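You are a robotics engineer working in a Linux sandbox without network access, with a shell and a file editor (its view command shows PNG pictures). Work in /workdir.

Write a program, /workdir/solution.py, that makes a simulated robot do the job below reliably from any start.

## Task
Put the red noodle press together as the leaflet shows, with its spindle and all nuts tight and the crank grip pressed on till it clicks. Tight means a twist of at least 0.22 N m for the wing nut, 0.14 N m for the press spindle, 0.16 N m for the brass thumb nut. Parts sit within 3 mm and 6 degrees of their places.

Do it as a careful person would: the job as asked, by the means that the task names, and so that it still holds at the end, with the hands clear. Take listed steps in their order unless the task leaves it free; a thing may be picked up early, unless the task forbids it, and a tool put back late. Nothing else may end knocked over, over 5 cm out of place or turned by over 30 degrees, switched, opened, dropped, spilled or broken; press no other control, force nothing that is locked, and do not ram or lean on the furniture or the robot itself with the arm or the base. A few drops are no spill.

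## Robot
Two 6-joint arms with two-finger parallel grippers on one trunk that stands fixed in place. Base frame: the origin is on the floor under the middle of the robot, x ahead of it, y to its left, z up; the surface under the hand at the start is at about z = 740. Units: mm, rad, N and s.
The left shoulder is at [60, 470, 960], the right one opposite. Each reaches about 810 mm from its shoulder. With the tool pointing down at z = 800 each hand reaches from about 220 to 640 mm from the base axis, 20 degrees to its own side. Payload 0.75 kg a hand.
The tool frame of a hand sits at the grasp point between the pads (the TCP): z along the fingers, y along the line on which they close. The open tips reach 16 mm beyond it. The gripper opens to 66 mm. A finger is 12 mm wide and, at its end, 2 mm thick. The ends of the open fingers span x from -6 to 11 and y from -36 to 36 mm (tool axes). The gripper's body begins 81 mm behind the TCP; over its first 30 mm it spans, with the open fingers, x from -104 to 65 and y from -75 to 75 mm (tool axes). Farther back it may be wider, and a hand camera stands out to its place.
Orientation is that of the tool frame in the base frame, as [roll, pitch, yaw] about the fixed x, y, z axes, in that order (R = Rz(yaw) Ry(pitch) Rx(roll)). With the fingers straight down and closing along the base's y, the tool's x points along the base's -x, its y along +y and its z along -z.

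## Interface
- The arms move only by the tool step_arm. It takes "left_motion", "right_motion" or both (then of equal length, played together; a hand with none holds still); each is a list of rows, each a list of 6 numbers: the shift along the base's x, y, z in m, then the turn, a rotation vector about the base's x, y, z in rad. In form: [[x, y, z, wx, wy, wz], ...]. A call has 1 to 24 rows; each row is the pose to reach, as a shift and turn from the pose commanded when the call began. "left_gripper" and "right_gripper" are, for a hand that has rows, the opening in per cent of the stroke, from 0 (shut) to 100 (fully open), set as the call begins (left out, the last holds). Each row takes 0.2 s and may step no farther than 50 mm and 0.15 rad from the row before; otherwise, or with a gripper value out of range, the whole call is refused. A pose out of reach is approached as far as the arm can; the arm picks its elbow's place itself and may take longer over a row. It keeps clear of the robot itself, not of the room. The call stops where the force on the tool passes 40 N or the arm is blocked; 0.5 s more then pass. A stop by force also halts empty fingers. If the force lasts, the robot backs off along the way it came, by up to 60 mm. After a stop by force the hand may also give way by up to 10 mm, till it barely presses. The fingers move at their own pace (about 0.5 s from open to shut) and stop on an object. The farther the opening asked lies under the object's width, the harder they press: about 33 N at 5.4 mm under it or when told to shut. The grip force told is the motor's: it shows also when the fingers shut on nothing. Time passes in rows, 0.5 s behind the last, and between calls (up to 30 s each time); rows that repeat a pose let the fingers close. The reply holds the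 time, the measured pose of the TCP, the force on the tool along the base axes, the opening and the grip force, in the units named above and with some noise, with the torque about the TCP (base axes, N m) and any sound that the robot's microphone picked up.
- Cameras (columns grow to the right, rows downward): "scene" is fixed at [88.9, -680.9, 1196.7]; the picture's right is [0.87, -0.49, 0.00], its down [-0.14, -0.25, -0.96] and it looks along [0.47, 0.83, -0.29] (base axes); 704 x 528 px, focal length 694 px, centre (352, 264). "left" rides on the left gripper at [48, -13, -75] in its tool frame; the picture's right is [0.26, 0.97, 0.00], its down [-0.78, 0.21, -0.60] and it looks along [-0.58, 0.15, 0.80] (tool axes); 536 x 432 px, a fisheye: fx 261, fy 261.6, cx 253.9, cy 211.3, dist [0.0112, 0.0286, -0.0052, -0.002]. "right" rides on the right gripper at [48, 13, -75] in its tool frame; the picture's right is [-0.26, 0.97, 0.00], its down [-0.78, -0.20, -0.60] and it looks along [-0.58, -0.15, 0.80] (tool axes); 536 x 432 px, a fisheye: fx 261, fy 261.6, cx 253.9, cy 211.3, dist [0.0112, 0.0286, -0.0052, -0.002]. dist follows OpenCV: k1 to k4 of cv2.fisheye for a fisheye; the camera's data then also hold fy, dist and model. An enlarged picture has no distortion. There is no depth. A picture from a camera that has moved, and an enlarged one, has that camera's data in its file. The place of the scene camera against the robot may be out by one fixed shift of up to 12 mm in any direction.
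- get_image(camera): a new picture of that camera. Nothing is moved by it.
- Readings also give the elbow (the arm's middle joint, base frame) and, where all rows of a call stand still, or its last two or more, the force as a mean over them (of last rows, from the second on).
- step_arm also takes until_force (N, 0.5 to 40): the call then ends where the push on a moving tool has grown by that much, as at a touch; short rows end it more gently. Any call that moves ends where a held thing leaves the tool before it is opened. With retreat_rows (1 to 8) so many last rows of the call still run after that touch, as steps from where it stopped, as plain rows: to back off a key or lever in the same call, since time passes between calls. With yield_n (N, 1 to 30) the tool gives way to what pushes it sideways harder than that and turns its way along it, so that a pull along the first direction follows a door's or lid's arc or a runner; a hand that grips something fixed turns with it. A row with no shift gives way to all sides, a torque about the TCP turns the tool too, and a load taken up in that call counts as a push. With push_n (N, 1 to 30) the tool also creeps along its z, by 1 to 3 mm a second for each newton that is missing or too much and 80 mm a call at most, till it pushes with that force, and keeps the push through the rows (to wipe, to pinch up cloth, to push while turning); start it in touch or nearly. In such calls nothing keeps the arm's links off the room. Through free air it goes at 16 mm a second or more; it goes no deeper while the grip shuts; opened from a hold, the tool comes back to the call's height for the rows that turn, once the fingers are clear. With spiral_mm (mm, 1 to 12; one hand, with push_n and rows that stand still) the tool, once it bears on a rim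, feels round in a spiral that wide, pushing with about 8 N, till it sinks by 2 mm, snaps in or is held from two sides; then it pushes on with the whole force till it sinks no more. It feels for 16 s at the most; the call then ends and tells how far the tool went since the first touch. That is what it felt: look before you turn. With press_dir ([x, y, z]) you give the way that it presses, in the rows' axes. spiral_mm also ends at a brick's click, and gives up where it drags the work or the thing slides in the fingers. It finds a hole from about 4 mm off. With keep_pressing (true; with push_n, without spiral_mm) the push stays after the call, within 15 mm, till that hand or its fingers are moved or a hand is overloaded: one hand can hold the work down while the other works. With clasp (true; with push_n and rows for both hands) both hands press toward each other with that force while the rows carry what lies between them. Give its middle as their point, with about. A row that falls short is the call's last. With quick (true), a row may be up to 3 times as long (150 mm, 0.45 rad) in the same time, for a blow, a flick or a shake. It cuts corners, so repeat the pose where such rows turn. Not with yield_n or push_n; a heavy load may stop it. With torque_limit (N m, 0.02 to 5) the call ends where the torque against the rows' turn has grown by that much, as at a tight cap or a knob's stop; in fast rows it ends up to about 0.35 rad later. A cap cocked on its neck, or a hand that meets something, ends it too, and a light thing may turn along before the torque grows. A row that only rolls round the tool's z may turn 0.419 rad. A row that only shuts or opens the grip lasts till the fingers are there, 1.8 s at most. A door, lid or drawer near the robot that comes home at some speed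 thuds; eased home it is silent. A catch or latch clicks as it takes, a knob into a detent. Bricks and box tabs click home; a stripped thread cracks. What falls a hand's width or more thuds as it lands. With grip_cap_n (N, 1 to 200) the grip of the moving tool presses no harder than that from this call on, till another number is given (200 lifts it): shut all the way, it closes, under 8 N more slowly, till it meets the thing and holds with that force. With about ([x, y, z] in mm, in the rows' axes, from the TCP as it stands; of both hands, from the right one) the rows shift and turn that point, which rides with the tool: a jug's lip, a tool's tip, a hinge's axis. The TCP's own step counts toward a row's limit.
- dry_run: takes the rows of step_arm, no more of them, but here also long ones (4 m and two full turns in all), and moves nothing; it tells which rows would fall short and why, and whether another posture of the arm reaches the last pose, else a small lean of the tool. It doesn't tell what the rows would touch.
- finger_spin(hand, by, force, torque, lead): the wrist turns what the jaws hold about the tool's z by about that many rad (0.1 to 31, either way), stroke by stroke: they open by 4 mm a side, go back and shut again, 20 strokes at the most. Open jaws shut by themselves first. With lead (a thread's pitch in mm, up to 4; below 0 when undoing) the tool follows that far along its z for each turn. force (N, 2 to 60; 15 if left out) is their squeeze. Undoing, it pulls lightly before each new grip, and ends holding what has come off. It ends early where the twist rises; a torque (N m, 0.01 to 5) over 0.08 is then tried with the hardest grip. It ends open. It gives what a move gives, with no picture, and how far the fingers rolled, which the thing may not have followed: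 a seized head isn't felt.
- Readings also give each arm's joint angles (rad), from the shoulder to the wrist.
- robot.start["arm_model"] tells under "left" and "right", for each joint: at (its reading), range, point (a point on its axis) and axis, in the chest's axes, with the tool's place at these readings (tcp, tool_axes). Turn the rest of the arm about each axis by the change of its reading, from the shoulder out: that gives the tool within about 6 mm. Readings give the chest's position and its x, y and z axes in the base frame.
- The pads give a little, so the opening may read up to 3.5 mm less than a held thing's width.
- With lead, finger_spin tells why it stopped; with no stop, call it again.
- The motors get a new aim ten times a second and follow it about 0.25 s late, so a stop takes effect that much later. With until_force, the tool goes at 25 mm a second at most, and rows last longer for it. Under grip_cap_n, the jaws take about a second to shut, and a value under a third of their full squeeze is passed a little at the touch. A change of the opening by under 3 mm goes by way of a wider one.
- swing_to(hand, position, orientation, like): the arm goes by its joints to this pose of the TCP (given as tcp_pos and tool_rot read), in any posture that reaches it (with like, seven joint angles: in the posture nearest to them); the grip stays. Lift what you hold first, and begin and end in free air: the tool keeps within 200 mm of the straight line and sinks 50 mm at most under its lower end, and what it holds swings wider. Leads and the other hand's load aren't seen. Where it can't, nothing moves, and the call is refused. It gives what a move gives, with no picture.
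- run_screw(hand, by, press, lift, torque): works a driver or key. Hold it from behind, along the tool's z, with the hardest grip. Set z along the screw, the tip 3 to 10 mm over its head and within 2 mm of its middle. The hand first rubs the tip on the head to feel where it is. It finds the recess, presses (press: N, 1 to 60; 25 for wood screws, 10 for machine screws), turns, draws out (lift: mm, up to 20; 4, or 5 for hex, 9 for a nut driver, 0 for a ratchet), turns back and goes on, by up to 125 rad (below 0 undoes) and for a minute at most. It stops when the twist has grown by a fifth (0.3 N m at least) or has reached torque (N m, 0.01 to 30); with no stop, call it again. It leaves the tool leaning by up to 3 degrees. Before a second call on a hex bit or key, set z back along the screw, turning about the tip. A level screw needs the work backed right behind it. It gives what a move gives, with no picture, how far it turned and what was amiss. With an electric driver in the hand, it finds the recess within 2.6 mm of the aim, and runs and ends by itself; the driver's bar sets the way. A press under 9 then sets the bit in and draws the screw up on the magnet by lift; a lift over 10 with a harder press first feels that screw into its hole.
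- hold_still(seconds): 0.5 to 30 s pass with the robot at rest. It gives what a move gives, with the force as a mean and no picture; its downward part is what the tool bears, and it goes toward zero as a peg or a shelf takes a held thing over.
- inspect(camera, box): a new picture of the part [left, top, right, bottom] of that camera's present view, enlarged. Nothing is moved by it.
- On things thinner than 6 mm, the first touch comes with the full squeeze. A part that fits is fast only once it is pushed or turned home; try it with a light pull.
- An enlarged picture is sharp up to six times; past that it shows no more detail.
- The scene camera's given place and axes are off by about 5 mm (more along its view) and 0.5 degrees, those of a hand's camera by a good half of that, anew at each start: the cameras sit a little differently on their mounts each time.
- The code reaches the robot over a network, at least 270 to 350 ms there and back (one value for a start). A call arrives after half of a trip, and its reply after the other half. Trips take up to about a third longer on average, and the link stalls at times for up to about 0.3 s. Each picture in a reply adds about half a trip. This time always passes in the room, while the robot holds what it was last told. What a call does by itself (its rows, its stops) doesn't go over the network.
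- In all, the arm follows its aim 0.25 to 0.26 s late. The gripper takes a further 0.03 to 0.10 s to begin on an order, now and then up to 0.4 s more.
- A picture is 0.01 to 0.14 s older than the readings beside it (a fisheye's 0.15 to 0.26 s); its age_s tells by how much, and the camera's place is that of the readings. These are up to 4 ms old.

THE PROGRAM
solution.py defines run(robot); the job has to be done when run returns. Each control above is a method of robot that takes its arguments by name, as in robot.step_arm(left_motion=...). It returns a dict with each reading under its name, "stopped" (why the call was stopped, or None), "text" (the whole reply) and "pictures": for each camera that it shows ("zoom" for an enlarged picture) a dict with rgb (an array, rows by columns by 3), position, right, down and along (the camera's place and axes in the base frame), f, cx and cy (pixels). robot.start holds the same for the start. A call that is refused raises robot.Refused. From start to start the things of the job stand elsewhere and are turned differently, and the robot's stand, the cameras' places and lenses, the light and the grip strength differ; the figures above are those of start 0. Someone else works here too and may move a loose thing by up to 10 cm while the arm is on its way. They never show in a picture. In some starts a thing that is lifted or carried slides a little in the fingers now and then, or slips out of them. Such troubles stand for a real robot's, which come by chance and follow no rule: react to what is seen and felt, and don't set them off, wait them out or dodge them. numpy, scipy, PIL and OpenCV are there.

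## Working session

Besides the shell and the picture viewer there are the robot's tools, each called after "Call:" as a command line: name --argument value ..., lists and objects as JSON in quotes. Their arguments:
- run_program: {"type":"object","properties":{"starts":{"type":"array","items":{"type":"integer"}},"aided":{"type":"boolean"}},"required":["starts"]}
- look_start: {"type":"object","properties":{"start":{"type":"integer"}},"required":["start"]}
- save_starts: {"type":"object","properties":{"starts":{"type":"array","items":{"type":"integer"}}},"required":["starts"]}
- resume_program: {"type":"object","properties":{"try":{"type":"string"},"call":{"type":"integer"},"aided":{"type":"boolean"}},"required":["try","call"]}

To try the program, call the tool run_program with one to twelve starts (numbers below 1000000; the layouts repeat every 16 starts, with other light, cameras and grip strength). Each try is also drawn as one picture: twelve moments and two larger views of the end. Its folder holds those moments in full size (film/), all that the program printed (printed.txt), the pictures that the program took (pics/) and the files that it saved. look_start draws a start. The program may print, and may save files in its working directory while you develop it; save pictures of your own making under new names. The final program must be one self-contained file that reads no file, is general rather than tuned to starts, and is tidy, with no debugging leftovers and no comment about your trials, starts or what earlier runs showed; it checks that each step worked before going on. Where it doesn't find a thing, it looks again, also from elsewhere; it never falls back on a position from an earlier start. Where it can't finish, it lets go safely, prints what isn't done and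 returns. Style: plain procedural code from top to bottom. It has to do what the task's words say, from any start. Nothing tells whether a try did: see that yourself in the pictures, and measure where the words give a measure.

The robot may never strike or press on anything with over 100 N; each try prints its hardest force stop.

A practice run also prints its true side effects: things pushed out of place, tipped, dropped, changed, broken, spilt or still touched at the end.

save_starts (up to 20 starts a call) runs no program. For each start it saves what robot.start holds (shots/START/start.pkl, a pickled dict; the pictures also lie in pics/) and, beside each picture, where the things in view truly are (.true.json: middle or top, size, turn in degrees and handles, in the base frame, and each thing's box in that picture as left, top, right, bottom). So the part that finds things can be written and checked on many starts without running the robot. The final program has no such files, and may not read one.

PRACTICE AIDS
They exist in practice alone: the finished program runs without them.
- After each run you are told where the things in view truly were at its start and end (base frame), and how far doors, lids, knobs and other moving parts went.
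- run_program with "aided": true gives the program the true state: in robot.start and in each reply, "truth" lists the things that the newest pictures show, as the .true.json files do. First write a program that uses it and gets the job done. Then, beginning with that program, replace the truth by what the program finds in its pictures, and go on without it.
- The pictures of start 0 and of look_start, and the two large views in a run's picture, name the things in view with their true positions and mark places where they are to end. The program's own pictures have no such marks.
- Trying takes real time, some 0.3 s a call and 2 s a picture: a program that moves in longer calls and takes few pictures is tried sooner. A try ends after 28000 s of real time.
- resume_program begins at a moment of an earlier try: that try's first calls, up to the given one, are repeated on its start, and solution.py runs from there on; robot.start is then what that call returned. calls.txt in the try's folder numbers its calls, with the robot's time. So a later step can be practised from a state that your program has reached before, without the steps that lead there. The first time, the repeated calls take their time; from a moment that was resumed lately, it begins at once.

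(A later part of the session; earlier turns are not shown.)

```bash
cd /workdir; cat src/f_move.py src/g_look.py
```

```text
# ---------------------------------------------------------------- moving
# An arm's true joints are its readings plus fixed offsets, which are found from pictures.
# Its soft motors are aimed past the goal by their sag and, in the way they turn, their friction.

FRICTION = np.array([0.0053, 0.011, 0.009, 0.0025, 0.003, 0.004])
SOFTNESS = np.array([0, 0.033, 0.035, 0.12, 0.07, 0.27]) / 1000
HAND_WEIGHT = 4.5


class Setback(Exception):
    """A step didn't work out; the text tells what was seen or felt."""


def sag(arm, joints, middle=(-12, 0, -125)):
    """How far the joints give under the hand's weight, or under as much at another point of the tool."""
    frames = links(arm, joints)
    weight = frames[-1][..., :3, :] @ (*middle, 1)
    return SOFTNESS * np.stack([(np.cross(weight - pose[..., :3, 3], -UP) * pose[..., :3, axis]).sum(-1)
                                for pose, axis in zip(frames, JOINT_AXES)], -1)


def take_readings(job, reply):
    for hand, arm in job["arms"].items():
        read = np.array(reply[hand + "_joint angles"])[[0, 1, 3, 4, 5, 6]] * arm["signs"]
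        pose = frame(reply[hand + "_tcp_pos"], Rotation.from_euler("xyz", reply[hand + "_tool_rot"]).as_rotvec())
        finer = joints_for(arm, pose)
        arm["read"] = finer if abs(finer - read).max() < 0.02 else read
        arm["opening"] = reply[hand + "_gripper_width"]
        arm["force"], arm["moment"] = np.array(reply[hand + "_force"]), np.array(reply[hand + "_moment"])
    return reply


def joints_now(arm):
    return arm["read"] + arm["offsets"]


def tool_now(arm):
    return tool_at(arm, joints_now(arm))


def forget_aim(arm):
    """After a stop the motors' aim is only roughly known; the next free move tells it better."""
    arm["aim"] = arm["read"] - sag(arm, arm["read"])
    arm["drag"], arm["drift"], arm["trust"] = np.zeros(6), np.zeros(6), 0.15


def drive(job, arm, path, opening=None, wait=0, since=None, push=0.0, **options):
    """Run through the true joints of the path, a row each, after wait rows for the fingers to move.

    In touch with something the arm lags behind, so since gives the goal of the move before,
    and push the force (N) with which the fingertips are to bear down, for each row or for all.
    """
    path = np.reshape(path, (-1, 6))
    aims, before = [arm["aim"]] * wait, joints_now(arm) if since is None else since
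    for joints, force in zip(path, np.broadcast_to(push, len(path))):
        arm["drag"] = np.clip(arm["drag"] + (joints - before) / 0.0016, -1, 1)
        give = sag(arm, joints) - sag(arm, joints, TIP) * force / HAND_WEIGHT
        aims.append(joints - arm["offsets"] - give + FRICTION * arm["drag"] - arm["drift"])
        before = joints
    if opening is not None:
        options[arm["hand"] + "_gripper"] = float(np.clip(100 * opening / STROKE, 0, 100))
    rows, most = [], 2.9 if options.get("quick") else 0.97
    for start, end in zip([arm["aim"]] + aims, aims):
        a, b = tool_at(arm, start), tool_at(arm, end)
        count = int(max(length((b - a)[:3, 3]) / 48, length(rotation_vector(b @ inverse(a))) / 0.147) / most) + 1
        rows += [start + (end - start) * (k + 1) / count for k in range(count)]
    while rows:
        origin, batch, rows = tool_at(arm, arm["aim"]), rows[:24], rows[24:]
        motion = [np.r_[(pose - origin)[:3, 3] / 1000, rotation_vector(pose @ inverse(origin))].tolist()
                  for pose in tool_at(arm, np.array(batch))]
        reply = take_readings(job, job["robot"].step_arm(**{arm["hand"] + "_motion": motion}, **options))
        arm["aim"] = batch[-1]
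        if "as far as the arm can" in reply["text"]:
            reply["stopped"] = reply["stopped"] or "out of reach"
        if reply["stopped"]:
            forget_aim(arm)
            return reply
    if since is None and len(path):
        surprise = arm["read"] - sag(arm, arm["read"]) - arm["aim"] + FRICTION * arm["drag"] - arm["drift"]
        arm["drift"] += surprise - arm["trust"] * np.clip(surprise, -0.01, 0.01)
        arm["trust"] = min(arm["trust"] + 0.25, 0.65)
    return reply


def go(job, arm, path, opening=None, **options):
    """Drive a path on which nothing should stop the hand."""
    reply = drive(job, arm, path, opening, **options)
    if reply["stopped"]:
        raise Setback("the %s hand was stopped: %s" % (arm["hand"], reply["stopped"]))


def straight(arm, start, end, step=12.0):
    """The joints along the straight way between two poses of the tool, the start left out."""
    shift, turn = (end - start)[:3, 3], rotation_vector(end @ inverse(start))
    count = int(max(length(shift), 250 * length(turn)) / step) + 1
    return joints_for(arm, np.array([about(start[:3, 3], shift * k / count, turn * k / count) @ start
                                     for k in range(1, count + 1)]))


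def sweep(arm, start, end, step):
    """Evenly spaced joints from start to end, so that the tool goes about step mm between them."""
    poses = tool_at(arm, np.linspace(start, end, 9))
    travel = max(max(length((b - a)[:3, 3]), 310 * length(rotation_vector(b @ inverse(a))))
                 for a, b in zip(poses, poses[1:]))
    count = int(max(8 * travel, 150 * abs(end - start).max()) / step) + 1
    return np.linspace(start, end, count + 1)[1:]


def glide(job, arm, pose, step=12.0, **options):
    go(job, arm, straight(arm, tool_now(arm), pose, step), **options)


def settle(job, arm, pose, within, point=(0, 0, 8), tries=6):
    """Go to the pose in free air and nudge till the given point of the tool is that near; returns its miss."""
    for attempt in range(tries):
        glide(job, arm, pose, 8.0)
        miss = length((carry(tool_now(arm), point) - carry(pose, point)) * (1, 1, 0.6))
        if miss < within + 0.1 * attempt:
            break
    return miss


def clear_chain(job, arm, stops, opening, verdicts):
    """The shortest chain of clear legs from the first of the stops to the second, or None."""
    bodies = bodies_of(job)
    room = clearance(job, arm, stops, opening, bodies, arm["load"])
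    costs = length((stops[:, None] - stops) * (500, 450, 350, 120, 200, 100)) + 60
    costs[2:][room[2:] < 7] = 0
    for leg, clear in verdicts.items():
        costs[leg] *= clear
    for _ in range(150):
        way, previous = dijkstra(costs, indices=0, return_predecessors=True)
        if np.isinf(way[1]):
            break
        chain = [1]
        while chain[0]:
            chain.insert(0, previous[chain[0]])
        legs = [leg for leg in zip(chain, chain[1:]) if leg not in verdicts]
        if not legs:
            return stops[chain]
        for a, b in legs:
            path = sweep(arm, stops[a], stops[b], 10)
            gone = 10 * np.arange(1, len(path) + 1)
            wanted = np.minimum(np.minimum(room[a] + 0.1 * gone, room[b] + 0.1 * (gone[-1] - gone)) - 2.5, 18)
            verdicts[a, b] = np.all(clearance(job, arm, path, opening, bodies, arm["load"]) > wanted)
            costs[a, b] *= verdicts[a, b]
    return None


def route(job, arm, goal, opening):
    """Waypoints in joints from here to the goal that keep clear of everything known."""
    stops = [joints_now(arm), goal]
    ends, poses = tool_at(arm, np.array(stops)), []
    for pose in ends:
        inward, back = (arm["shoulder"] - pose[:3, 3]) * (1, 1, 0), -pose[:3, 2] * (1, 1, 0)
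        poses += [shifted(pose, shift) for shift in (
            40 * UP, 100 * UP - 30 * pose[:3, 2], 30 * UP - 90 * pose[:3, 2], 120 * back, (-70, 0, 0), (-120, 0, 30),
            (-170, 0, 90), 160 * UP + 0.1 * inward, 280 * UP + 0.25 * inward, 60 * UP + 0.25 * inward)]
    poses += [shifted(heading(0, 0.3), (x, y * arm["shoulder"][1], 1080)) for x in (220, 330) for y in (0.2, 0.7)]
    chance, verdicts = np.random.default_rng(0), {}
    for spread in (30, 50, 80, 120, 0):
        stops += [joints for joints in joints_for(arm, np.array(poses)) if in_range(joints)]
        chain = clear_chain(job, arm, np.array(stops), opening, verdicts)
        if chain is not None:
            return chain
        poses = [about(pose[:3, 3], spread * chance.normal((-0.5, 0, 0.7), 0.8), spread * chance.normal(0, 0.003, 3)) @ pose
                 for pose in ends for _ in range(25)]
    raise Setback("there is no clear way for the hand")


def travel(job, arm, pose, opening=None):
    """Take the tool to the pose by a clear way, with the other arm out of it."""
    if length((pose - rest_pose(arm))[:3, 3]) > 1:
        park(job, other_arm(job, arm))
    stops = route(job, arm, joints_for(arm, pose), max(arm["opening"], opening or 0))
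    path = np.concatenate([stops[:1]] + [sweep(arm, a, b, 24 if arm["load"] else 36) for a, b in zip(stops, stops[1:])])
    ending = path[-2] + np.array([[0.7], [0.95], [1]]) * (path[-1] - path[-2])
    go(job, arm, np.r_[path[1:-1], ending], opening)


def park(job, arm):
    if length((tool_now(arm) - rest_pose(arm))[:3, 3]) > 40:
        travel(job, arm, rest_pose(arm))


def start_job(robot):
    job = {"robot": robot, "arms": {}, "things": {}, "sightings": [], "fitted": [], "headroom": 180}
    for hand in HANDS:
        job["arms"][hand] = {
            "hand": hand, "signs": np.array([-1, 1, 1, -1, 1, -1]) if hand == "left" else np.ones(6),
            "shoulder": np.add(robot.start["arm_model"][hand]["point"][1], robot.start["chest position"]).round(),
            "offsets": np.zeros(6), "mount": np.eye(4), "finger sightings": [], "load": None}
    take_readings(job, robot.start)
    for hand, arm in job["arms"].items():
        arm["lens"] = inverse(tool_at(arm, arm["read"])) @ prepare(robot.start["pictures"][hand])["pose"]
        arm["optics"] = {key: value for key, value in robot.start["pictures"][hand].items() if key != "rgb"}
        forget_aim(arm)
        arm["trust"] = 0.65
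    return job


# ---------------------------------------------------------------- looking

def camera_now(arm):
    return {**arm["optics"], "pose": tool_now(arm) @ arm["mount"] @ arm["lens"]}


def place_view(arm, view):
    """Give a hand camera's view its true pose, as far as the arm is calibrated by now."""
    tool = tool_at(arm, view["read"] + arm["offsets"]) @ arm["mount"]
    view["pose"] = tool @ inverse(tool_at(arm, view["read"])) @ view["told"]
    view["fingers"] = [(fingers(view["opening"]), tool_at(arm, view["read"] + arm["offsets"]))]
    return view


def photograph(job, arm, points=None, border=12):
    """A view from the hand's camera, enlarged to the given points if these lie close enough together."""
    if points is not None:
        pixels = np.clip(project(camera_now(arm), points), 0, (536, 432))
        middle, half = (pixels.max(0) + pixels.min(0)) / 2, np.maximum(np.ptp(pixels, axis=0) / 2 + border, 40)
    if points is None or half.max() > 175:
        picture = job["robot"].get_image(camera=arm["hand"])["pictures"][arm["hand"]]
    else:
        window = np.clip(np.r_[middle - half, middle + half], 0, (536, 432, 536, 432))
        picture = job["robot"].inspect(camera=arm["hand"], box=[int(v) for v in window])["pictures"]["zoom"]
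    view = prepare(picture)
    view.update(hand=arm["hand"], read=arm["read"], opening=arm["opening"], told=view["pose"])
    return place_view(arm, view)


def ball_points(middle, radius):
    return middle + radius * np.r_[np.eye(3), -np.eye(3)]


def viewpoint(job, arm, target, distance, elevation, swing=0.0, roll=0.0):
    """The pose of the tool that comes nearest to seeing the target from the wished side, above the fingertips."""
    radial = np.arctan2(*(target - arm["shoulder"])[1::-1])
    changes = np.stack(np.meshgrid(np.arange(-4, 5) * 0.15, np.arange(-4, 4) * 0.1, np.arange(4) * 0.15), -1).reshape(-1, 3)
    turns = heading(radial + swing + changes[:, 0], np.pi / 2 - elevation - changes[:, 1] - 0.3) @ turning(2, roll)
    sight = turns[:, :3, :3] @ (-np.sin(0.3), 0, np.cos(0.3))
    poses = shifted(turns, target - sight * distance * (1 + changes[:, 2:]) - turns[:, :3, :3] @ arm["lens"][:3, 3])
    joints = joints_for(arm, poses)
    costs = np.where(in_range(joints), (changes ** 2) @ (1, 2, 2) + 0.3 * strain(joints), np.inf)
    for index in np.argsort(costs)[:80]:
        if (np.isfinite(costs[index]) and poses[index, 2, 3] > TABLE + job["headroom"]
                and clearance(job, arm, joints[index], STROKE, bodies_of(job), arm["load"], 32) > 30):
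            return poses[index]
    return None


def view_from(job, arm, target, distance, elevation, swing=0.0, roll=0.0, spread=0.5):
    """Go to such a viewpoint and take in what lies within the spread (rad) of the target."""
    pose = viewpoint(job, arm, target, distance, elevation, swing, roll)
    if pose is None:
        return None
    travel(job, arm, pose, None if arm["load"] else STROKE)
    return photograph(job, arm, ball_points(target, spread * length(target - camera_now(arm)["pose"][:3, 3])), 0)


def calibrate(job):
    """Find the stand's place, the joints' offsets and the cameras' seats that best explain all sightings."""
    stand = job["things"]["stand"]
    spreads = np.r_[15, 15, 0.1, np.tile([0.03] * 3 + [0.08] * 3 + [3] * 3 + [0.005] * 3, 2)]
    start = job.setdefault("calibration", np.zeros(27))
    guess = job.setdefault("stand guess", stand)

    def apply(values):
        values = values * spreads
        job["things"]["stand"] = upright(*(guess[:2, 3] + values[:2]), TABLE, yaw_of(guess) + values[2])
        for arm, own in zip(job["arms"].values(), values[3:].reshape(2, 12)):
            arm["offsets"], arm["mount"] = own[:6], about(arm["lens"][:3, 3], own[6:9], own[9:])

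    def misfit(values):
        apply(values)
        gaps = [values]
        for arm in job["arms"].values():
            for seen, weights in arm["finger sightings"]:
                gap = arm["mount"] @ seen
                gaps.append(weights @ np.r_[carry(gap, TIP) - TIP, rotation_vector(gap)])
        for hand, read, seen, weights in job["sightings"]:
            arm = job["arms"][hand]
            gap = tool_at(arm, read + arm["offsets"]) @ arm["mount"] @ seen @ inverse(job["things"]["stand"])
            pivot = tool_at(arm, read)[:3, 3]
            gaps.append(weights @ np.r_[carry(gap, pivot) - pivot, rotation_vector(gap)])
        return np.concatenate(gaps)

    job["calibration"] = least_squares(misfit, start, loss="soft_l1", f_scale=2, ftol=1e-4).x
    apply(job["calibration"])


def weights_for(covariance, slack):
    return np.linalg.inv(np.linalg.cholesky(covariance + np.diag(np.repeat(slack, 3)) ** 2))


def sight_fingers(job, arm):
    """Find the fingertips in the hand's own camera, which tells how that sits on the hand."""
    view = photograph(job, arm, carry(tool_now(arm), finger_corners(arm["opening"], 16).reshape(-1, 3)), 45)
    view["pose"] = inverse(tool_at(arm, view["read"])) @ view["told"]
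    motion, share, spread = locate(view, [(fingertips(arm["opening"]), np.eye(4))], TIP, np.diag([3] * 3 + [0.005] * 3))
    if share > 0.65:
        arm["finger sightings"].append((motion, weights_for(spread, (0.3, 0.01))))
        calibrate(job)


def sight_stand(job, arm, view):
    """Find the stand in a hand camera's view and let that improve the calibration."""
    known = sum(sighting[0] == arm["hand"] for sighting in job["sightings"])
    doubt = (1.0, 0.4, 0.25)[min(known, 2)]
    pivot, stand = tool_at(arm, view["read"])[:3, 3], job["things"]["stand"]
    for scale in (doubt, 1.3):
        motion, share, spread = locate(view, [(SHAPES["stand"], stand)], pivot,
                                       scale * np.diag([12, 12, 9, 0.06, 0.06, 0.06]), view["fingers"], 8)
        if share > 0.52:
            tool = tool_at(arm, view["read"] + arm["offsets"]) @ arm["mount"]
            job["sightings"].append((arm["hand"], view["read"], inverse(tool) @ motion @ stand,
                                     weights_for(spread, (0.4, 0.002))))
            calibrate(job)
            return True
    return False
```

```bash
cd /workdir; cat src/h_survey.py src/i_plan.py
```

```text
# ---------------------------------------------------------------- finding things on the table

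def table_grid(x0, x1, y0, y1, step):
    return np.stack(np.meshgrid(np.arange(x0, x1, step), np.arange(y0, y1, step), TABLE), -1).reshape(-1, 3)


def in_sight(view, points, screens):
    pixels = project(view, points)
    seen = np.all((pixels > 10) & (pixels < np.array(view["tone"].shape[1::-1]) - 10), axis=1)
    seen[seen] = ~hidden(view["pose"][:3, 3], points[seen], view.get("fingers", []) + screens)
    return seen


def middle_of(body):
    return UP * body["bounds"].mean(0)


def table_scores(view, body, spots, turn, screens):
    """How well the body, so turned and moved to each of the spots, agrees with the view; NaN where unseen."""
    scores = np.full(len(spots), np.nan)
    cells = np.unique(spots[:, :2] // 120 @ (1, 100), return_inverse=True)[1]
    seen = in_sight(view, spots + carry(turn, middle_of(body)), screens)
    for cell in np.unique(cells[seen]):
        chosen = seen & (cells == cell)
        centre = spots[chosen].mean(0)
        points, tangents = visible_edges(view, [(body, shifted(turn, centre))], count=45)
        if len(points) > 10:
            pixels = project(view, points + (spots[chosen] - centre)[:, None])
            shrink = int(np.clip(3.0 * view["f"] / length(centre - view["pose"][:3, 3]), 2, 8))
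            scores[chosen] = edge_scores(view, pixels, image_normals(view, points, tangents)[1], shrink)
    return scores


def find_stand(job):
    """Find the stand roughly from the scene camera."""
    view = prepare(job["robot"].start["pictures"]["scene"])
    spots = table_grid(300, 760, -400, 450, 5.0)
    trials = []
    for yaw in np.arange(-30, 31, 6) * DEG:
        scores = np.nan_to_num(table_scores(view, SHAPES["stand"], spots, turning(2, yaw), []))
        trials.append((scores.max(), upright(*spots[scores.argmax()], yaw)))
    results = []
    for _, pose in sorted(trials, key=lambda trial: -trial[0])[:4]:
        motion, share, _ = locate(view, [(SHAPES["stand"], pose)], pose[:3, 3], np.diag([6, 6, 6, 0.01, 0.01, 0.05]))
        results.append((share, motion @ pose))
    share, pose = max(results, key=lambda result: result[0])
    job["things"]["stand"] = upright(*pose[:2, 3], TABLE, yaw_of(pose))
    return share


def likely_spots(views, kind, spots, screens, count):
    """The spots where the views agree best with the thing's core."""
    best = np.zeros(len(spots))
    for yaw in np.arange(0, 90, 18) * DEG if kind == "block" else [0]:
        scores = np.array([table_scores(view, CORES[kind], spots, turning(2, yaw), screens) for view in views])
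        best = np.maximum(best, np.nansum(scores, 0) / (np.isfinite(scores).sum(0) + 0.7))
    found = []
    while len(found) < count and best.max() > 0.17:
        found.append(spots[best.argmax()])
        best[length(spots - found[-1]) < 20] = 0
    return found


def best_yaw(views, body, pose, period, others=()):
    """The pose turned about its own axis so that the body agrees best with the views."""
    size = length(np.concatenate(body["edges"])[:, :2]).max()
    poses = pose @ turning(2, np.arange(0, period, min(5 / size, period / 6)))
    scores = np.zeros(len(poses))
    for view in views:
        shrink = int(np.clip(2.0 * view["f"] / length(pose[:3, 3] - view["pose"][:3, 3]), 2, 10))
        for index, trial in enumerate(poses):
            points, tangents = visible_edges(view, [(body, trial)], list(others) + view.get("fingers", []), 150)
            if len(points) > 10:
                scores[index] += edge_scores(view, *image_normals(view, points, tangents), shrink)
    return poses[scores.argmax()]


def tint(view, body, pose, screens):
    """The thing's brightness and colour against the table round it, as logarithms."""
    reach = length(np.concatenate(body["edges"])[:, :2]).max() + 2 * middle_of(body)[2] + 10
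    spots = table_grid(-reach, reach, -reach, reach, reach / 25) + pose[:3, 3] * (1, 1, 0)
    spots = spots[in_sight(view, spots, screens)]
    covered = hidden(view["pose"][:3, 3], spots, [(body, pose)])
    if not 3 < covered.sum() < len(spots):
        return np.zeros(3)
    column, row = project(view, spots).round().astype(int).T
    red, green, blue = np.log(view["tone"][row, column]).T
    colours = np.c_[green, red - green, blue - green]
    return np.median(colours[covered], 0) - np.median(colours[~covered], 0)


def pin_side(views, pose):
    """The wheel's pose, turned by quarters so that its pin lies where the views show it."""
    poses = pose @ turning(2, np.arange(4) * np.pi / 2)
    shares = [sum(fit(view, [(PIN, trial)], trial[:3, 3], np.diag([0.7] * 3 + [0] * 3)[:3],
                      view.get("fingers", []), (4, 3))[1] for view in views) for trial in poses]
    return poses[np.argmax(shares)]


def examine(views, kind, spot, screens):
    """Fit the whole thing at the spot in the nearest views; returns how well its edges and colour fit, and its pose."""
    body, pose = SHAPES[kind], frame(spot)
    marks = np.concatenate(CORES[kind]["edges"])[::12, :3] + spot
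    worth = [in_sight(view, marks, screens).mean() ** 3 * view["f"] / length(spot - view["pose"][:3, 3])
             for view in views]
    chosen = [views[index] for index in np.argsort(worth)[::-1][:3] if worth[index] > 0.3 * max(worth)]
    if not chosen:
        return 0.0, pose
    if kind in PERIODS:
        pose = best_yaw(chosen[:2], body, pose, PERIODS[kind] / (4 if kind == "wheel" else 1), screens)
    freedom = np.diag([2.5, 2.5, 1.5, 0, 0, 0.08])[[0, 1, 2, 5]]
    shares, tints, places = [], [], []
    for view in chosen:
        motion, share, _ = fit(view, [(body, pose)], spot, freedom, screens + view.get("fingers", []), (9, 5, 3))
        shares.append(share)
        tints.append(tint(view, body, motion @ pose, screens))
        places.append(np.r_[carry(motion, spot)[:2], TABLE, yaw_of(pose) + yaw_of(motion)])
    pose = upright(*np.average(places, 0, np.array(shares) ** 4 + 1e-9))
    stain = length((np.mean(tints, 0) - TINTS[kind]) * (0.3, 1, 1)) if kind in TINTS else 0
    return ((np.mean(shares) + max(shares)) / 2 - max(stain - 0.13, 0),
            pin_side(chosen, pose) if kind == "wheel" else pose)


def search(job, names, views, spots):
    """Look for these things, all of one kind, among the free spots; those found are entered in the job."""
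    kind = kind_of(names[0])
    screens = [(SHAPES[kind_of(name)], job["things"][name]) for name in ["stand"] + job["fitted"]]
    spots = spots[distance_to(bodies_of(job), spots + 4 * UP) > 7]
    found = [examine(views, kind, spot, screens) for spot in likely_spots(views, kind, spots, screens, 4 + 3 * len(names))]
    names = list(names)
    for quality, pose in sorted(found, key=lambda result: -result[0]):
        if names and quality > 0.45 and distance_to(bodies_of(job), pose[None, :3, 3] + 4 * UP)[0] > 5:
            job["things"][names.pop(0)] = pose
    if kind == "block" and "block" in job["things"] and "spindle" not in job["fitted"]:
        job["things"]["spindle"] = shifted(job["things"]["block"], 4 * UP)


def work_area(job):
    x, y = job["things"]["stand"][:2, 3]
    return table_grid(x - 310, x + 170, y - 430, y + 290, 4.0)


def missing(job, kind):
    names = [name for name in PARTS + ("block",) if kind_of(name) == kind]
    held = [arm["load"][0] for arm in job["arms"].values() if arm["load"]]
    return [name for name in names if name not in job["things"] and name not in held]


def look_over(job, arm, elevation=1.2, swing=0.0):
    """Views of this arm's side of the table."""
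    side = np.sign(arm["shoulder"][1])
    targets = carry(job["things"]["stand"], ((50, side * 165 - 20, 0), (-150, side * 200 - 20, 0), (-130, side * 50, 0)))
    views = [view_from(job, arm, target, 400, elevation, side * swing) for target in targets]
    return [view for view in views if view]


def look_behind(job, arm, elevation=0.95):
    side = np.sign(arm["shoulder"][1])
    view = view_from(job, arm, carry(job["things"]["stand"], (105, 0, 0)), 300, elevation, -side * 0.7, spread=0.42)
    return [view] if view else []


def survey(job):
    """Calibrate both arms against the stand and find the parts and what stands near them."""
    if find_stand(job) < 0.5:
        raise Setback("the stand isn't in the scene camera's view")
    views = []
    for arm in job["arms"].values():
        side = np.sign(arm["shoulder"][1])
        for distance, elevation, swing, roll in ((420, 0.8, 0, 0), (330, 0.55, 0.6, 0.3), (330, 0.7, -0.6, -0.3),
                                                 (340, 1.0, 0.2, -0.3), (380, 0.6, -0.2, 0.3)):
            if sum(sighting[0] == arm["hand"] for sighting in job["sightings"]) < 3:
                view = view_from(job, arm, carry(job["things"]["stand"], (0, 0, 90)), distance, elevation,
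                                 side * swing, side * roll, 0.45)
                views += [view] if view and sight_stand(job, arm, view) else []
        views += look_over(job, arm)
        sight_fingers(job, arm)
    views = [place_view(job["arms"][view["hand"]], view) for view in views]
    for kind in SEARCH_ORDER:
        search(job, missing(job, kind), views, work_area(job))
    search(job, ["tub %d" % number for number in range(6)], views, work_area(job))
    if all(name in job["things"] for name in PARTS):
        job["headroom"] = 40
    else:
        search_again(job)


def search_again(job):
    """Look for whatever is missing from other sides."""
    for elevation, swing in ((1.05, 0.6), (1.0, -0.5), (0.8, 0.2)):
        for arm in job["arms"].values():
            if any(missing(job, kind) for kind in SEARCH_ORDER):
                views = look_behind(job, arm, elevation - 0.1) + look_over(job, arm, elevation, swing)
                for kind in SEARCH_ORDER:
                    if missing(job, kind):
                        search(job, missing(job, kind), views, work_area(job))


def find_again(job, name, spot):
    """Look for a part that isn't where it was: first round that spot, then all over the table."""
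    job["things"].pop(name, None)
    spots, views = work_area(job), []
    arm = min(job["arms"].values(), key=lambda arm: length(arm["shoulder"] - spot))
    for elevation, swing in ((1.2, 0.0), (0.95, 0.6), (0.95, -0.6)):
        views += filter(None, [view_from(job, arm, spot * (1, 1, 0) + TABLE * UP, 330, elevation, swing)])
        if len(views) > 1:
            search(job, [name], views, spots[length((spots - spot)[:, :2]) < 150])
        if name in job["things"]:
            return
    search_again(job)


# ---------------------------------------------------------------- choosing grips
# A grip is an azimuth in the part's frame and a tilt of the fingers from straight down.

AZIMUTHS = np.arange(36) * 10 * DEG
TILTS = np.array([0, 10, 20, 28, 35, 42, 48, 55, 63]) * DEG
# Where the fingertips' lowest corner goes, the width held, the opening before, and the handiest tilt.
GRIPS = {
    "sieve": ((-68, 0, 3), 13.6, 32, 0.3),
    "die": ((0, 0, 18.3), 41.6, 56, 0.55),
    "ring": ((0, 0, 1.2), 54, 66, 0.5),
    "barrel": ((0, 0, 45), 52, 66, 0.7),
    "piston": ((0, 0, 23), 42, 56, 0.6),
    "cross head": ((0, 0, 3), 30, 46, 0.5),
    "wing nut": ((0, 0, 2.5), 16, 30, 0.6),
    "spindle": ((0, 0, 85), 28, 44, 0.8),
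    "wheel": ((0, 0, 11.5), 26, 40, 0.65),
    "thumb nut": ((0, 0, 7), 27, 41, 0.7),
    "crank grip": ((0, 0, 13), 16, 30, 0.7),
}
# The grips that a part's shape allows, and the turns of it that its seat allows, in steps of the azimuths.
GRIP_SIDES = {"sieve": [0], "cross head": [9, 27], "wing nut": [35, 0, 1, 17, 18, 19]}
SEAT_TURNS = {"sieve": [0], "cross head": [0, 18], "wheel": [0, 9, 18, 27]}


def grip_pose(kind, azimuth, tilt):
    """The tool's pose in the part's frame, with the pads over its axis."""
    turn = heading(azimuth, tilt)
    beyond = 5 * np.sin(tilt) - 5.6 * np.cos(tilt)
    ahead = np.stack(np.broadcast_arrays(beyond * np.cos(azimuth), beyond * np.sin(azimuth), 0), -1)
    return shifted(turn, GRIPS[kind][0] + ahead - turn[..., :3, :3] @ (TIP + (5.6, 0, 0)))


def drawn_back(poses, share=1.0):
    """The tool, drawn back from a grip so that its camera has the part in full view."""
    return shifted(poses, share * (15 * UP - 45 * poses[..., :3, 2]))


def way_costs(job, arm, ways, opening, bodies, costs=0.0):
    """Add what it costs to go through each list of poses: infinity where the arm can't or would touch something."""
    joints = joints_for(arm, np.stack(ways))
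    able = in_range(joints).all(0) & (abs(np.diff(joints, axis=0)).max((0, -1), initial=0) < 1.2) & np.isfinite(costs)
    room = np.where(able, 24.0, 0)
    for stop in joints:
        able = room > 2
        if able.any():
            room[able] = np.minimum(room[able], clearance(job, arm, stop[able], opening, bodies))
    return np.maximum(costs, np.where(room > 2, strain(joints).max(0) + 6 / np.maximum(room - 1, 1), np.inf))


def lift_for(name):
    return 58 if name == "spindle" else 30


def table_costs(job, arm, name, pose, sides=None):
    """The cost of each grip (azimuth, tilt) for taking the part up from this pose, or putting it down there."""
    kind, others = kind_of(name), bodies_of(job, [name])
    sides = GRIP_SIDES.get(kind, range(36)) if sides is None else sides
    grips = pose @ grip_pose(kind, AZIMUTHS[sides, None], TILTS)
    costs = np.full((36, len(TILTS)), np.inf)
    costs[sides] = way_costs(job, arm, [drawn_back(grips, share) for share in (0, 0.3, 0.6, 1)], GRIPS[kind][2],
                             others + [(SHAPES[kind], pose)])
    costs[sides] = way_costs(job, arm, [shifted(grips, lift_for(name) * UP)], GRIPS[kind][1], others, costs[sides])
    return costs


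def seat_of(job, name):
    """The part's pose on the finished press, before any turn about its own axis."""
    mate, spot, _ = SEATS[name]
    pose = job["things"][mate]
    return upright(*carry(pose, spot), yaw_of(pose))


def stroke_room(costs, most):
    """For each azimuth, by how many steps the hand can turn clockwise from there."""
    able = np.isfinite(costs)
    return np.cumprod([np.roll(able, steps, 0) for steps in range(most + 1)], 0).sum(0) - 1


def seat_costs(job, arm, name):
    """The cost of each grip, told in the seat's frame, for bringing the part to its seat and leaving it there."""
    kind, bodies, width = kind_of(name), bodies_of(job, [name]), GRIPS[kind_of(name)][1]
    grips = seat_of(job, name) @ grip_pose(kind, AZIMUTHS[:, None], TILTS)
    above = shifted(grips, (26 if name == "sieve" else SEATS[name][2] + 12) * UP)
    costs = way_costs(job, arm, [grips, drawn_back(grips, 0.5), drawn_back(grips)], min(width + 9, STROKE), bodies)
    if kind in THREADS:
        costs = costs + 0.25 * (10 - stroke_room(costs, 10))
    back = above[..., :3, 0] * (1, 1, 0)
    back /= length(back)[..., None]
    swept = rim_of(kind, seat_of(job, name)) + (above - grips)[0, 0, :3, 3] + np.multiply.outer((20, 45), back[:, :1])
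    blocked = (distance_to(bodies, swept, 9.0).min((0, 2)) < 4) | (name == "sieve")
    costs = np.min([way_costs(job, arm, [shifted(above, far * way) for far in (0, 20, 45, 80)], width, bodies, start)
                    for way, start in ((-job["things"]["stand"][:3, 0], costs),
                                       (back, np.where(blocked[:, None], np.inf, costs)))], 0)
    return costs + 1.5 * (TILTS - GRIPS[kind][3]) ** 2


def best_match(taking, leaving, turns):
    """The cheapest (cost, azimuth, tilt, turn) that both takes a part up and leaves it, so turned."""
    totals = np.stack([taking + np.roll(leaving, -turn, 0) for turn in turns], -1)
    side, tilt, turn = np.unravel_index(totals.argmin(), totals.shape)
    return totals.min(), AZIMUTHS[side], TILTS[tilt], AZIMUTHS[turns[turn]]


def free_places(job, name):
    """Poses among the parts on the table in which this one can be put down for a moment, the roomiest first."""
    kind, stand, others = kind_of(name), job["things"]["stand"], bodies_of(job, [name])
    spots = carry(stand, table_grid(-240, -80, -190, 200, 20.0) - TABLE * UP)
    room = np.min([distance_to(others, spots + z * UP) for z in (5, 60)], 0)
    liking, places = np.minimum(room, 80) - 0.05 * length(spots - spots.mean(0)), []
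    for _ in range(14):
        spot = spots[liking.argmax()]
        liking[length(spots - spot) < 45] = -np.inf
        for yaw in np.array([-40, 40, 0, -80, 80]) * DEG if kind in GRIP_SIDES else [0]:
            pose = upright(*spot, yaw - AZIMUTHS[GRIP_SIDES.get(kind, [0])[0]] * (kind != "wing nut"))
            rim = rim_of(kind, pose)
            if distance_to(others, rim).min() > 12 and carry(inverse(stand), rim)[:, 0].min() > -280:
                places.append(pose)
    return places


def plan_move(job, name):
    """How to bring the part to its seat: (arm, azimuth, tilt, its pose when let go, whether that is the seat)."""
    kind, arms, pose = kind_of(name), list(job["arms"].values()), job["things"][name]
    seat, turns = seat_of(job, name), SEAT_TURNS.get(kind, range(36))
    leaving = [seat_costs(job, arm, name) for arm in arms]

    def direct(start):
        return min((best_match(table_costs(job, arm, name, start), costs, turns) + (index,)
                    for index, (arm, costs) in enumerate(zip(arms, leaving))), key=lambda match: match[0])

    cost, azimuth, tilt, turn, index = direct(pose)
    best = (cost, arms[index], azimuth, tilt, seat @ turning(2, turn), True)
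    sides = [0, 18] if name == "sieve" else None
    taking = [table_costs(job, arm, name, pose, sides) + 0.5 * TILTS for arm in arms]
    least = np.min(leaving) + np.min(taking) + 2.5
    for stop in free_places(job, name) if name != "spindle" else []:
        if best[0] <= least + 0.5:
            break
        onward = direct(stop)[0] + 1.5
        for arm, costs in zip(arms, taking) if onward < best[0] else ():
            cost, azimuth, tilt, turn = best_match(costs, table_costs(job, arm, name, stop, sides),
                                                   [0] if kind in GRIP_SIDES else range(36))
            if cost + onward < best[0]:
                best = (cost + onward, arm, azimuth, tilt, stop @ turning(2, turn), False)
    if np.isinf(best[0]):
        raise Setback("no grip can bring the %s to its seat" % kind)
    job["cost"] = best[0]
    return best[1:]
```

```bash
cd /workdir; cat src/j_handle.py src/k_screw.py src/m_job.py
```

```text
# ---------------------------------------------------------------- taking parts and putting them in place

def freedom_of(kind, pose, shift, lean, spin):
    """Rows of freedom for a part: shifts along the base axes, leans and, unless it is round, its spin."""
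    rows = np.zeros((6, 6))
    rows[:3, :3], rows[3:, 3:] = np.diag(np.ones(3) * shift), (pose[:3, :3] * (lean, lean, spin * (kind in PERIODS))).T
    return rows[rows.any(1)]


def sight_part(job, arm, name):
    """Find a part on the table from close by; False if it isn't where it was."""
    kind, pose = kind_of(name), job["things"][name]
    view = photograph(job, arm, rim_of(kind, pose), 28)
    screens = view["fingers"] + [body for body in bodies_of(job, [name]) if length((body[1] - pose)[:3, 3]) < 150]
    pivot = carry(pose, GRIPS[kind][0])
    freedom = freedom_of(kind, pose, (3, 3, 1.2), 0.03 if kind == "spindle" else 0.003, 0.1)
    motion, share, _ = locate(view, [(SHAPES[kind], pose)], pivot, freedom, screens, 4)
    if share > 0.42:
        job["things"][name] = motion @ pose
    return share > 0.42


def set_grip(job, arm, opening):
    go(job, arm, [], opening, wait=1)


def holding(arm, kind):
    return -5 < arm["opening"] - GRIPS[kind][1] < 3


def levelled(pose, point):
    """The pose set upright about the given point of its own."""
    turn = turning(2, yaw_of(pose))
    return shifted(turn, carry(pose, point) - carry(turn, point))


def take(job, arm, name, azimuth, tilt):
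    """Pick the part up from the table with this grip."""
    kind = kind_of(name)
    spot, _, opening, _ = GRIPS[kind]
    grip = grip_pose(kind, azimuth, tilt)
    travel(job, arm, drawn_back(levelled(job["things"][name], spot) @ grip), opening)
    if not sight_part(job, arm, name):
        find_again(job, name, job["things"][name][:3, 3])
        raise Setback("the %s was no longer where it had been" % kind)
    goal = levelled(job["things"][name], spot) @ grip
    glide(job, arm, drawn_back(goal, 0.3), 8.0)
    glide(job, arm, drawn_back(goal, 0.12), 4.0)
    settle(job, arm, goal, 0.9)
    held = inverse(tool_now(arm)) @ job["things"][name]
    set_grip(job, arm, 0)
    if not holding(arm, kind):
        raise Setback("the fingers closed to %.0f mm on the %s" % (arm["opening"], kind))
    held[1, 3] -= carry(held, spot)[1]
    del job["things"][name]
    arm["load"] = (name, held)
    glide(job, arm, shifted(goal, lift_for(name) * UP), 8.0)


def press_bodies(job):
    return [(SHAPES[kind_of(name)], job["things"][name]) for name in ["stand"] + job["fitted"]]


def sight_load(job, arm, view):
    """Find how the held part sits in the fingers."""
    name, held = arm["load"]
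    kind, tool = kind_of(name), tool_now(arm)
    pose, pivot = tool @ held, carry(tool, TIP - 4 * UP)
    for doubt in (1, 4):
        rows = np.diag([0.8 * doubt, 0.5, 0.8 * doubt, 0.012, 0.025 * doubt, 0.012])
        freedom = np.c_[rows[:, :3] @ tool[:3, :3].T, rows[:, 3:] @ tool[:3, :3].T]
        if kind in ("wing nut", "spindle", "wheel", "thumb nut"):
            freedom = np.r_[freedom, [np.r_[0, 0, 0, 0.05 * pose[:3, 2]]]]
        motion, share, _ = locate(view, [(SHAPES[kind], pose)], pivot, freedom, view["fingers"])
        if share > 0.5:
            arm["load"] = (name, inverse(tool) @ motion @ pose)
            return
    raise Setback("the %s isn't seen in the fingers" % kind)


def sight_press(job, arm, view, pivot, screens):
    """The small motion that takes the press from where it is thought to be to where this view shows it."""
    motion, share, _ = locate(view, press_bodies(job), pivot, np.diag([2.0] * 3 + [0.005] * 3), view["fingers"] + screens)
    return motion if share > 0.4 else np.eye(4)


def aim_load(job, arm, seat):
    """Look at the held part and the press together; returns the tool's pose that puts the part in its seat."""
    name = arm["load"][0]
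    kind, mouth = kind_of(name), seat[:3, 3] + SEATS[name][2] * UP
    points = np.r_[rim_of(kind, tool_now(arm) @ arm["load"][1]), ball_points(mouth, 42)]
    view = photograph(job, arm, points, 5)
    sight_load(job, arm, view)
    motion = sight_press(job, arm, view, mouth, [(SHAPES[kind], tool_now(arm) @ arm["load"][1])])
    return motion @ seat @ inverse(arm["load"][1])


def height_above(arm, goal):
    origin = arm["load"][1][:3, 3]
    return (carry(tool_now(arm), origin) - carry(goal, origin))[2]


def lower(job, arm, goal, start, end):
    """Lower the held part from one height above its seat to another; returns by how much it stays behind."""
    top = shifted(goal, start * UP)
    go(job, arm, straight(arm, top, shifted(goal, end * UP), 3.0), since=joints_for(arm, top))
    return height_above(arm, goal) - end


def feel_round(job, arm, goal, height, radius):
    """Circle with a light push, so that the part drops in where it fits; returns by how much it stays behind."""
    angles = np.linspace(0, 4 * np.pi, 22)
    circling = radius * np.sin(np.linspace(0, np.pi, 22))[:, None] ** 0.5 * np.c_[np.cos(angles), np.sin(angles), 0 * angles]
    path = joints_for(arm, shifted(goal, np.nan_to_num(circling) + height * UP))
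    go(job, arm, path, since=path[0])
    return height_above(arm, goal) - height


def insert(job, arm, goal, depth):
    """Let the held part down by the depth, to where it should come to rest; False if it sticks on the way."""
    glide(job, arm, shifted(goal, (depth + 7) * UP), 4.0)
    settle(job, arm, shifted(goal, (depth + 3) * UP), 0.6, arm["load"][1][:3, 3])
    heights = np.r_[depth + 3, np.arange(depth - 9, 0, -14), -4]
    for start, stop in zip(heights, heights[1:]):
        behind = lower(job, arm, goal, start, stop)
        for radius in (1.5, 3.0):
            if behind > 6.3:
                behind = feel_round(job, arm, goal, stop, radius)
        if behind > 6.3:
            return False
    return True


def let_go(job, arm):
    """Open the fingers and draw the hand back."""
    name, held = arm["load"]
    job["things"][name], arm["load"] = tool_now(arm) @ held, None
    set_grip(job, arm, min(GRIPS[kind_of(name)][1] + 9, STROKE))
    glide(job, arm, drawn_back(tool_now(arm)), 8.0)


def put_down(job, arm, pose):
    """Set the held part down on the table."""
    name = arm["load"][0]
    travel(job, arm, shifted(pose @ inverse(arm["load"][1]), 30 * UP))
    sight_load(job, arm, photograph(job, arm, rim_of(kind_of(name), tool_now(arm) @ arm["load"][1])))
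    goal = pose @ inverse(arm["load"][1])
    settle(job, arm, shifted(goal, 5 * UP), 1.0, arm["load"][1][:3, 3])
    lower(job, arm, goal, 5, -1.5)
    let_go(job, arm)
    job["things"][name] = upright(*job["things"][name][:2, 3], TABLE, yaw_of(job["things"][name]))


def sight_seated(job, arm, name):
    """Look at a part that was left on the press; returns its shift from its seat and its lean."""
    kind, pose = kind_of(name), job["things"].pop(name)
    view = photograph(job, arm, np.r_[rim_of(kind, pose), ball_points(pose[:3, 3], 55)], 5)
    motion = sight_press(job, arm, view, pose[:3, 3], [(SHAPES[kind], pose)])
    screens = view["fingers"] + [(body, motion @ place) for body, place in press_bodies(job)]
    if kind in THREADS:
        pose = best_yaw([view], SHAPES[kind], motion @ pose, PERIODS[kind], screens)
    change, share, _ = locate(view, [(SHAPES[kind], pose)], pose[:3, 3], freedom_of(kind, pose, (1, 1, 2), 0.02, 0.05), screens)
    job["things"][name] = inverse(motion) @ change @ pose
    return (job["things"][name] - seat_of(job, name))[:3, 3], lean_of(job["things"][name]), share


def slide_in(job, arm, seat):
    """Bring the held sieve in under the platform and slide it home between the rails."""
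    ahead, loose = seat[:3, 0], bodies_of(job, ["stand"])
    starts = [far for far in (80, 60, 40) if distance_to(loose, rim_of("sieve", seat) - far * ahead + 26 * UP).min() > 5]
    travel(job, arm, shifted(seat @ inverse(arm["load"][1]), 26 * UP - max(starts, default=20) * ahead))
    goal = aim_load(job, arm, seat)
    slide = max([far for far in (40, 25, 12) if distance_to(loose, rim_of("sieve", seat) - far * ahead).min() > 5], default=0)
    settle(job, arm, shifted(goal, 11 * UP - slide * ahead), 0.7, arm["load"][1][:3, 3])
    glide(job, arm, shifted(goal, 2.5 * UP - slide * ahead), 4.0)
    settle(job, arm, shifted(goal, 2 * UP), 0.9, arm["load"][1][:3, 3], 3)
    lower(job, arm, goal, 2, -1)


def fit_part(job, arm, seat):
    """Bring the held part over its seat and let it down as far as it goes freely; returns the tool's pose there."""
    name = arm["load"][0]
    rest = THREADS[kind_of(name)][1] if kind_of(name) in THREADS else CATCH * (name == "crank grip")
    depth = SEATS[name][2] - rest
    travel(job, arm, shifted(seat @ inverse(arm["load"][1]), (rest + depth + 14) * UP))
    for _ in range(3):
        goal = shifted(aim_load(job, arm, seat), rest * UP)
        if insert(job, arm, goal, depth):
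            return goal
        glide(job, arm, shifted(goal, (depth + 8) * UP), 5.0)
    raise Setback("the %s doesn't go into its seat" % kind_of(name))


# ---------------------------------------------------------------- screwing
# The arms can't bring a hand straight above the press, so a slanting hand swings round the screw's axis.

SWING_STEP = 5 * DEG


def turning_grip(kind, axis, azimuth, tilt):
    """The tool's pose for a stroke; the fingers reach a little farther than for carrying."""
    ahead = np.stack(np.broadcast_arrays(np.cos(azimuth), np.sin(azimuth), 0), -1)
    return shifted(grip_pose(kind, azimuth, tilt), axis + (6 if kind == "wing nut" else 2) * ahead)


def stroke_opening(kind):
    return 50 if kind == "wing nut" else GRIPS[kind][1] + 12


def stroke_ranges(job, name):
    """For each hand that reaches the part, its longest clockwise stroke: (tilt, first azimuth, span)."""
    kind, ranges = kind_of(name), {}
    azimuths = np.arange(0, 2 * np.pi, SWING_STEP)
    ends = [turning_grip(kind, axis, azimuths[:, None], TILTS)
            for axis in (seat_of(job, name)[:3, 3], job["things"][name][:3, 3] + 5 * UP)]
    for hand, arm in job["arms"].items():
        stretched = joints_for(arm, np.stack(ends))[..., 2].min(0) < 0.82
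        costs = way_costs(job, arm, ends, stroke_opening(kind), bodies_of(job, [name]), np.where(stretched, np.inf, 0))
        room = stroke_room(costs, 28)
        side, tilt = np.unravel_index((room - 6 * (TILTS - GRIPS[kind][3]) ** 2).argmax(), room.shape)
        if room[side, tilt] > 2:
            ranges[hand] = (TILTS[tilt], azimuths[side], room[side, tilt] * SWING_STEP)
    if not ranges:
        raise Setback("no hand can turn the %s" % kind)
    return ranges


def choose_stroke(ranges, wings, snug, busy):
    """The (hand, azimuth, span) that turns the part farthest; pads on the wings' tips hold only a free nut."""
    strokes = []
    for hand, (_, first, span) in ranges.items():
        for delay in np.arange(0, span - 0.1, SWING_STEP):
            lag = 0 if wings is None else (wings - first + delay + 20 * DEG) % np.pi - 20 * DEG
            gain = span - delay - snug * max(22 * DEG - lag, 0)
            penalty = 9 * (lag > 100 * DEG) + snug * 3 * (lag > 65 * DEG or gain < 0.15)
            penalty += (hand != busy) * (0.3 if wings is None else 1.2)
            strokes.append((gain - penalty, hand, first - delay, span - delay))
    return max(strokes)[1:]


def swing(arm, start, axis, angle, sink):
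    """The joints on the tool's way clockwise round an upright axis, sinking as it goes."""
    shares = np.linspace(0, 1, int(abs(angle) / 0.13) + 2)
    return joints_for(arm, np.array([about(axis, -sink * share * UP, -angle * share * UP) @ start for share in shares]))


def turn(job, arm, kind, start, axis, angle, opening=None):
    """Turn what the fingers hold, or will hold when shut; returns the tool's new goal."""
    path = swing(arm, start, axis, angle, THREADS[kind][0] * angle / (2 * np.pi))
    go(job, arm, path[1:], opening, wait=int(opening is not None), since=path[0])
    return tool_at(arm, path[-1])


def reach_round(job, arm, kind, goal, axis):
    """Take the open hand round the part to where the next stroke begins."""
    angle = wrap(yaw_of(goal @ inverse(tool_now(arm))) - 0.3) + 0.3
    path = swing(arm, goal, axis, angle, 0)[::-1]
    raised = joints_for(arm, shifted(tool_at(arm, path), 4 * UP))
    go(job, arm, np.r_[raised[:-1], path[-1:]], stroke_opening(kind), wait=1)


def change_hands(job, before, arm, kind, goal):
    """Take the hand that was at the part away, and bring this one to the goal."""
    set_grip(job, before, stroke_opening(kind))
    glide(job, before, drawn_back(tool_now(before)), 8.0)
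    travel(job, arm, drawn_back(goal), stroke_opening(kind))
    glide(job, arm, drawn_back(goal, 0.25), 8.0)


def sight_on_thread(job, arm, name, pose):
    """The pose of a part on its thread as this hand's camera shows it."""
    kind = kind_of(name)
    marks = rim_of(kind, pose)
    view = photograph(job, arm, marks[marks[:, 2] > carry(pose, GRIPS[kind][0])[2] - 25], 20)
    screens, pivot = view["fingers"] + press_bodies(job), carry(pose, GRIPS[kind][0])
    likeliest = best_yaw([view], SHAPES[kind], pose, PERIODS[kind], screens)
    results = []
    for trial in likeliest @ turning(2, np.arange(0, PERIODS[kind] - 0.1, np.pi / 6)):
        motion, share, _ = locate(view, [(SHAPES[kind], trial)], pivot, freedom_of(kind, trial, 1.2, 0.003, 0.12), screens)
        results.append((share, motion @ trial))
        if share > 0.53:
            break
    share, pose = max(results, key=lambda result: result[0])
    if share < 0.35:
        raise Setback("the %s isn't seen on its thread" % kind)
    return levelled(pose, GRIPS[kind][0])


def twist_home(job, arm, kind, goal, axis, span):
    """Turn a wing nut in small steps while the pads hold it; True once the twist is well over what is asked."""
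    count, widest = int(span / (10 * DEG)) + 1, 0
    for step in range(count):
        goal = turn(job, arm, kind, goal, axis, span / count, None if step else 0)
        widest = max(widest, arm["opening"])
        if arm["moment"][2] > 0.52:
            return True
        if arm["opening"] < widest - 1.2 and widest > 30 and arm["moment"][2] > 0.2:
            break
    return False


def screw_down(job, arm, name):
    """Turn a part that sits on its thread, stroke by stroke, till it is tight."""
    kind, pose, ranges = kind_of(name), job["things"][name], stroke_ranges(job, name)
    winged, (pitch, _) = kind == "wing nut", THREADS[kind]
    hand, twists, stance = choose_stroke(ranges, None, False, arm["hand"])[0], [], None
    for _ in range(70):
        if hand != stance:
            goal = turning_grip(kind, pose[:3, 3], ranges[hand][1], ranges[hand][0])
            change_hands(job, arm, job["arms"][hand], kind, goal)
            arm, stance = job["arms"][hand], hand
        else:
            reach_round(job, arm, kind, turning_grip(kind, pose[:3, 3], ranges[hand][1], ranges[hand][0]), pose[:3, 3])
        pose = job["things"][name] = sight_on_thread(job, arm, name, pose)
        left = (pose - seat_of(job, name))[2, 3]
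        hand, azimuth, span = choose_stroke(ranges, yaw_of(pose) if winged else None, winged and left < 2.2, hand)
        if hand != stance:
            continue
        goal = turning_grip(kind, pose[:3, 3], azimuth, ranges[hand][0])
        if azimuth != ranges[hand][1]:
            reach_round(job, arm, kind, goal, pose[:3, 3])
        if length((tool_now(arm) - goal)[:3, 3]) > 2:
            settle(job, arm, goal, 1.6)
        if winged and left < 2.2:
            if twist_home(job, arm, kind, goal, pose[:3, 3], span):
                break
        else:
            turn(job, arm, kind, goal, pose[:3, 3], span, 0)
            twists.append(arm["moment"][2])
            if not winged and len(twists) > 2 and min(twists[-3:]) > 0.22:
                break
        pose = shifted(pose, -min(pitch * span / (2 * np.pi), max(left, 0)) * UP)
    else:
        raise Setback("the %s doesn't get tight" % kind)
    set_grip(job, arm, stroke_opening(kind))
    glide(job, arm, drawn_back(tool_now(arm)), 8.0)
    return arm


def start_thread(job, arm, goal):
    """Give the held part its first turn under a light push, and leave it on its thread."""
    name, held = arm["load"]
    kind, axis, start = kind_of(name), (goal @ held)[:3, 3], shifted(goal, -4 * UP)
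    path = swing(arm, start, axis, 2.0, 0)
    free = in_range(path) & (path[:, 2] > 0.8) & (clearance(job, arm, path, GRIPS[kind][1], bodies_of(job)) > 1)
    span = 2.0 * (np.cumprod(free[1:]).sum()) / (len(path) - 1)
    if span:
        turn(job, arm, kind, start, axis, span)
    job["things"][name], arm["load"] = upright(*axis, yaw_of(tool_now(arm) @ held)), None


# ---------------------------------------------------------------- the job

def bring(job, name):
    """Take the part up, by way of a handier place if need be; returns the arm and the pose to give it."""
    for _ in range(3):
        arm, azimuth, tilt, pose, final = plan_move(job, name)
        take(job, arm, name, azimuth, tilt)
        if final:
            return arm, pose
        put_down(job, arm, pose)
    raise Setback("the %s can't be brought into a good grip" % kind_of(name))


def add_part(job, name):
    arm, pose = bring(job, name)
    fit_part(job, arm, pose)
    let_go(job, arm)
    sight_seated(job, arm, name)
    job["fitted"].append(name)


def recover(job, name):
    """After a setback, free the hands and find the part again."""
    for arm in job["arms"].values():
        if arm["load"] and not holding(arm, kind_of(name)):
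            spot, arm["load"] = (tool_now(arm) @ arm["load"][1])[:3, 3], None
            glide(job, arm, drawn_back(tool_now(arm)))
            find_again(job, name, spot)
```

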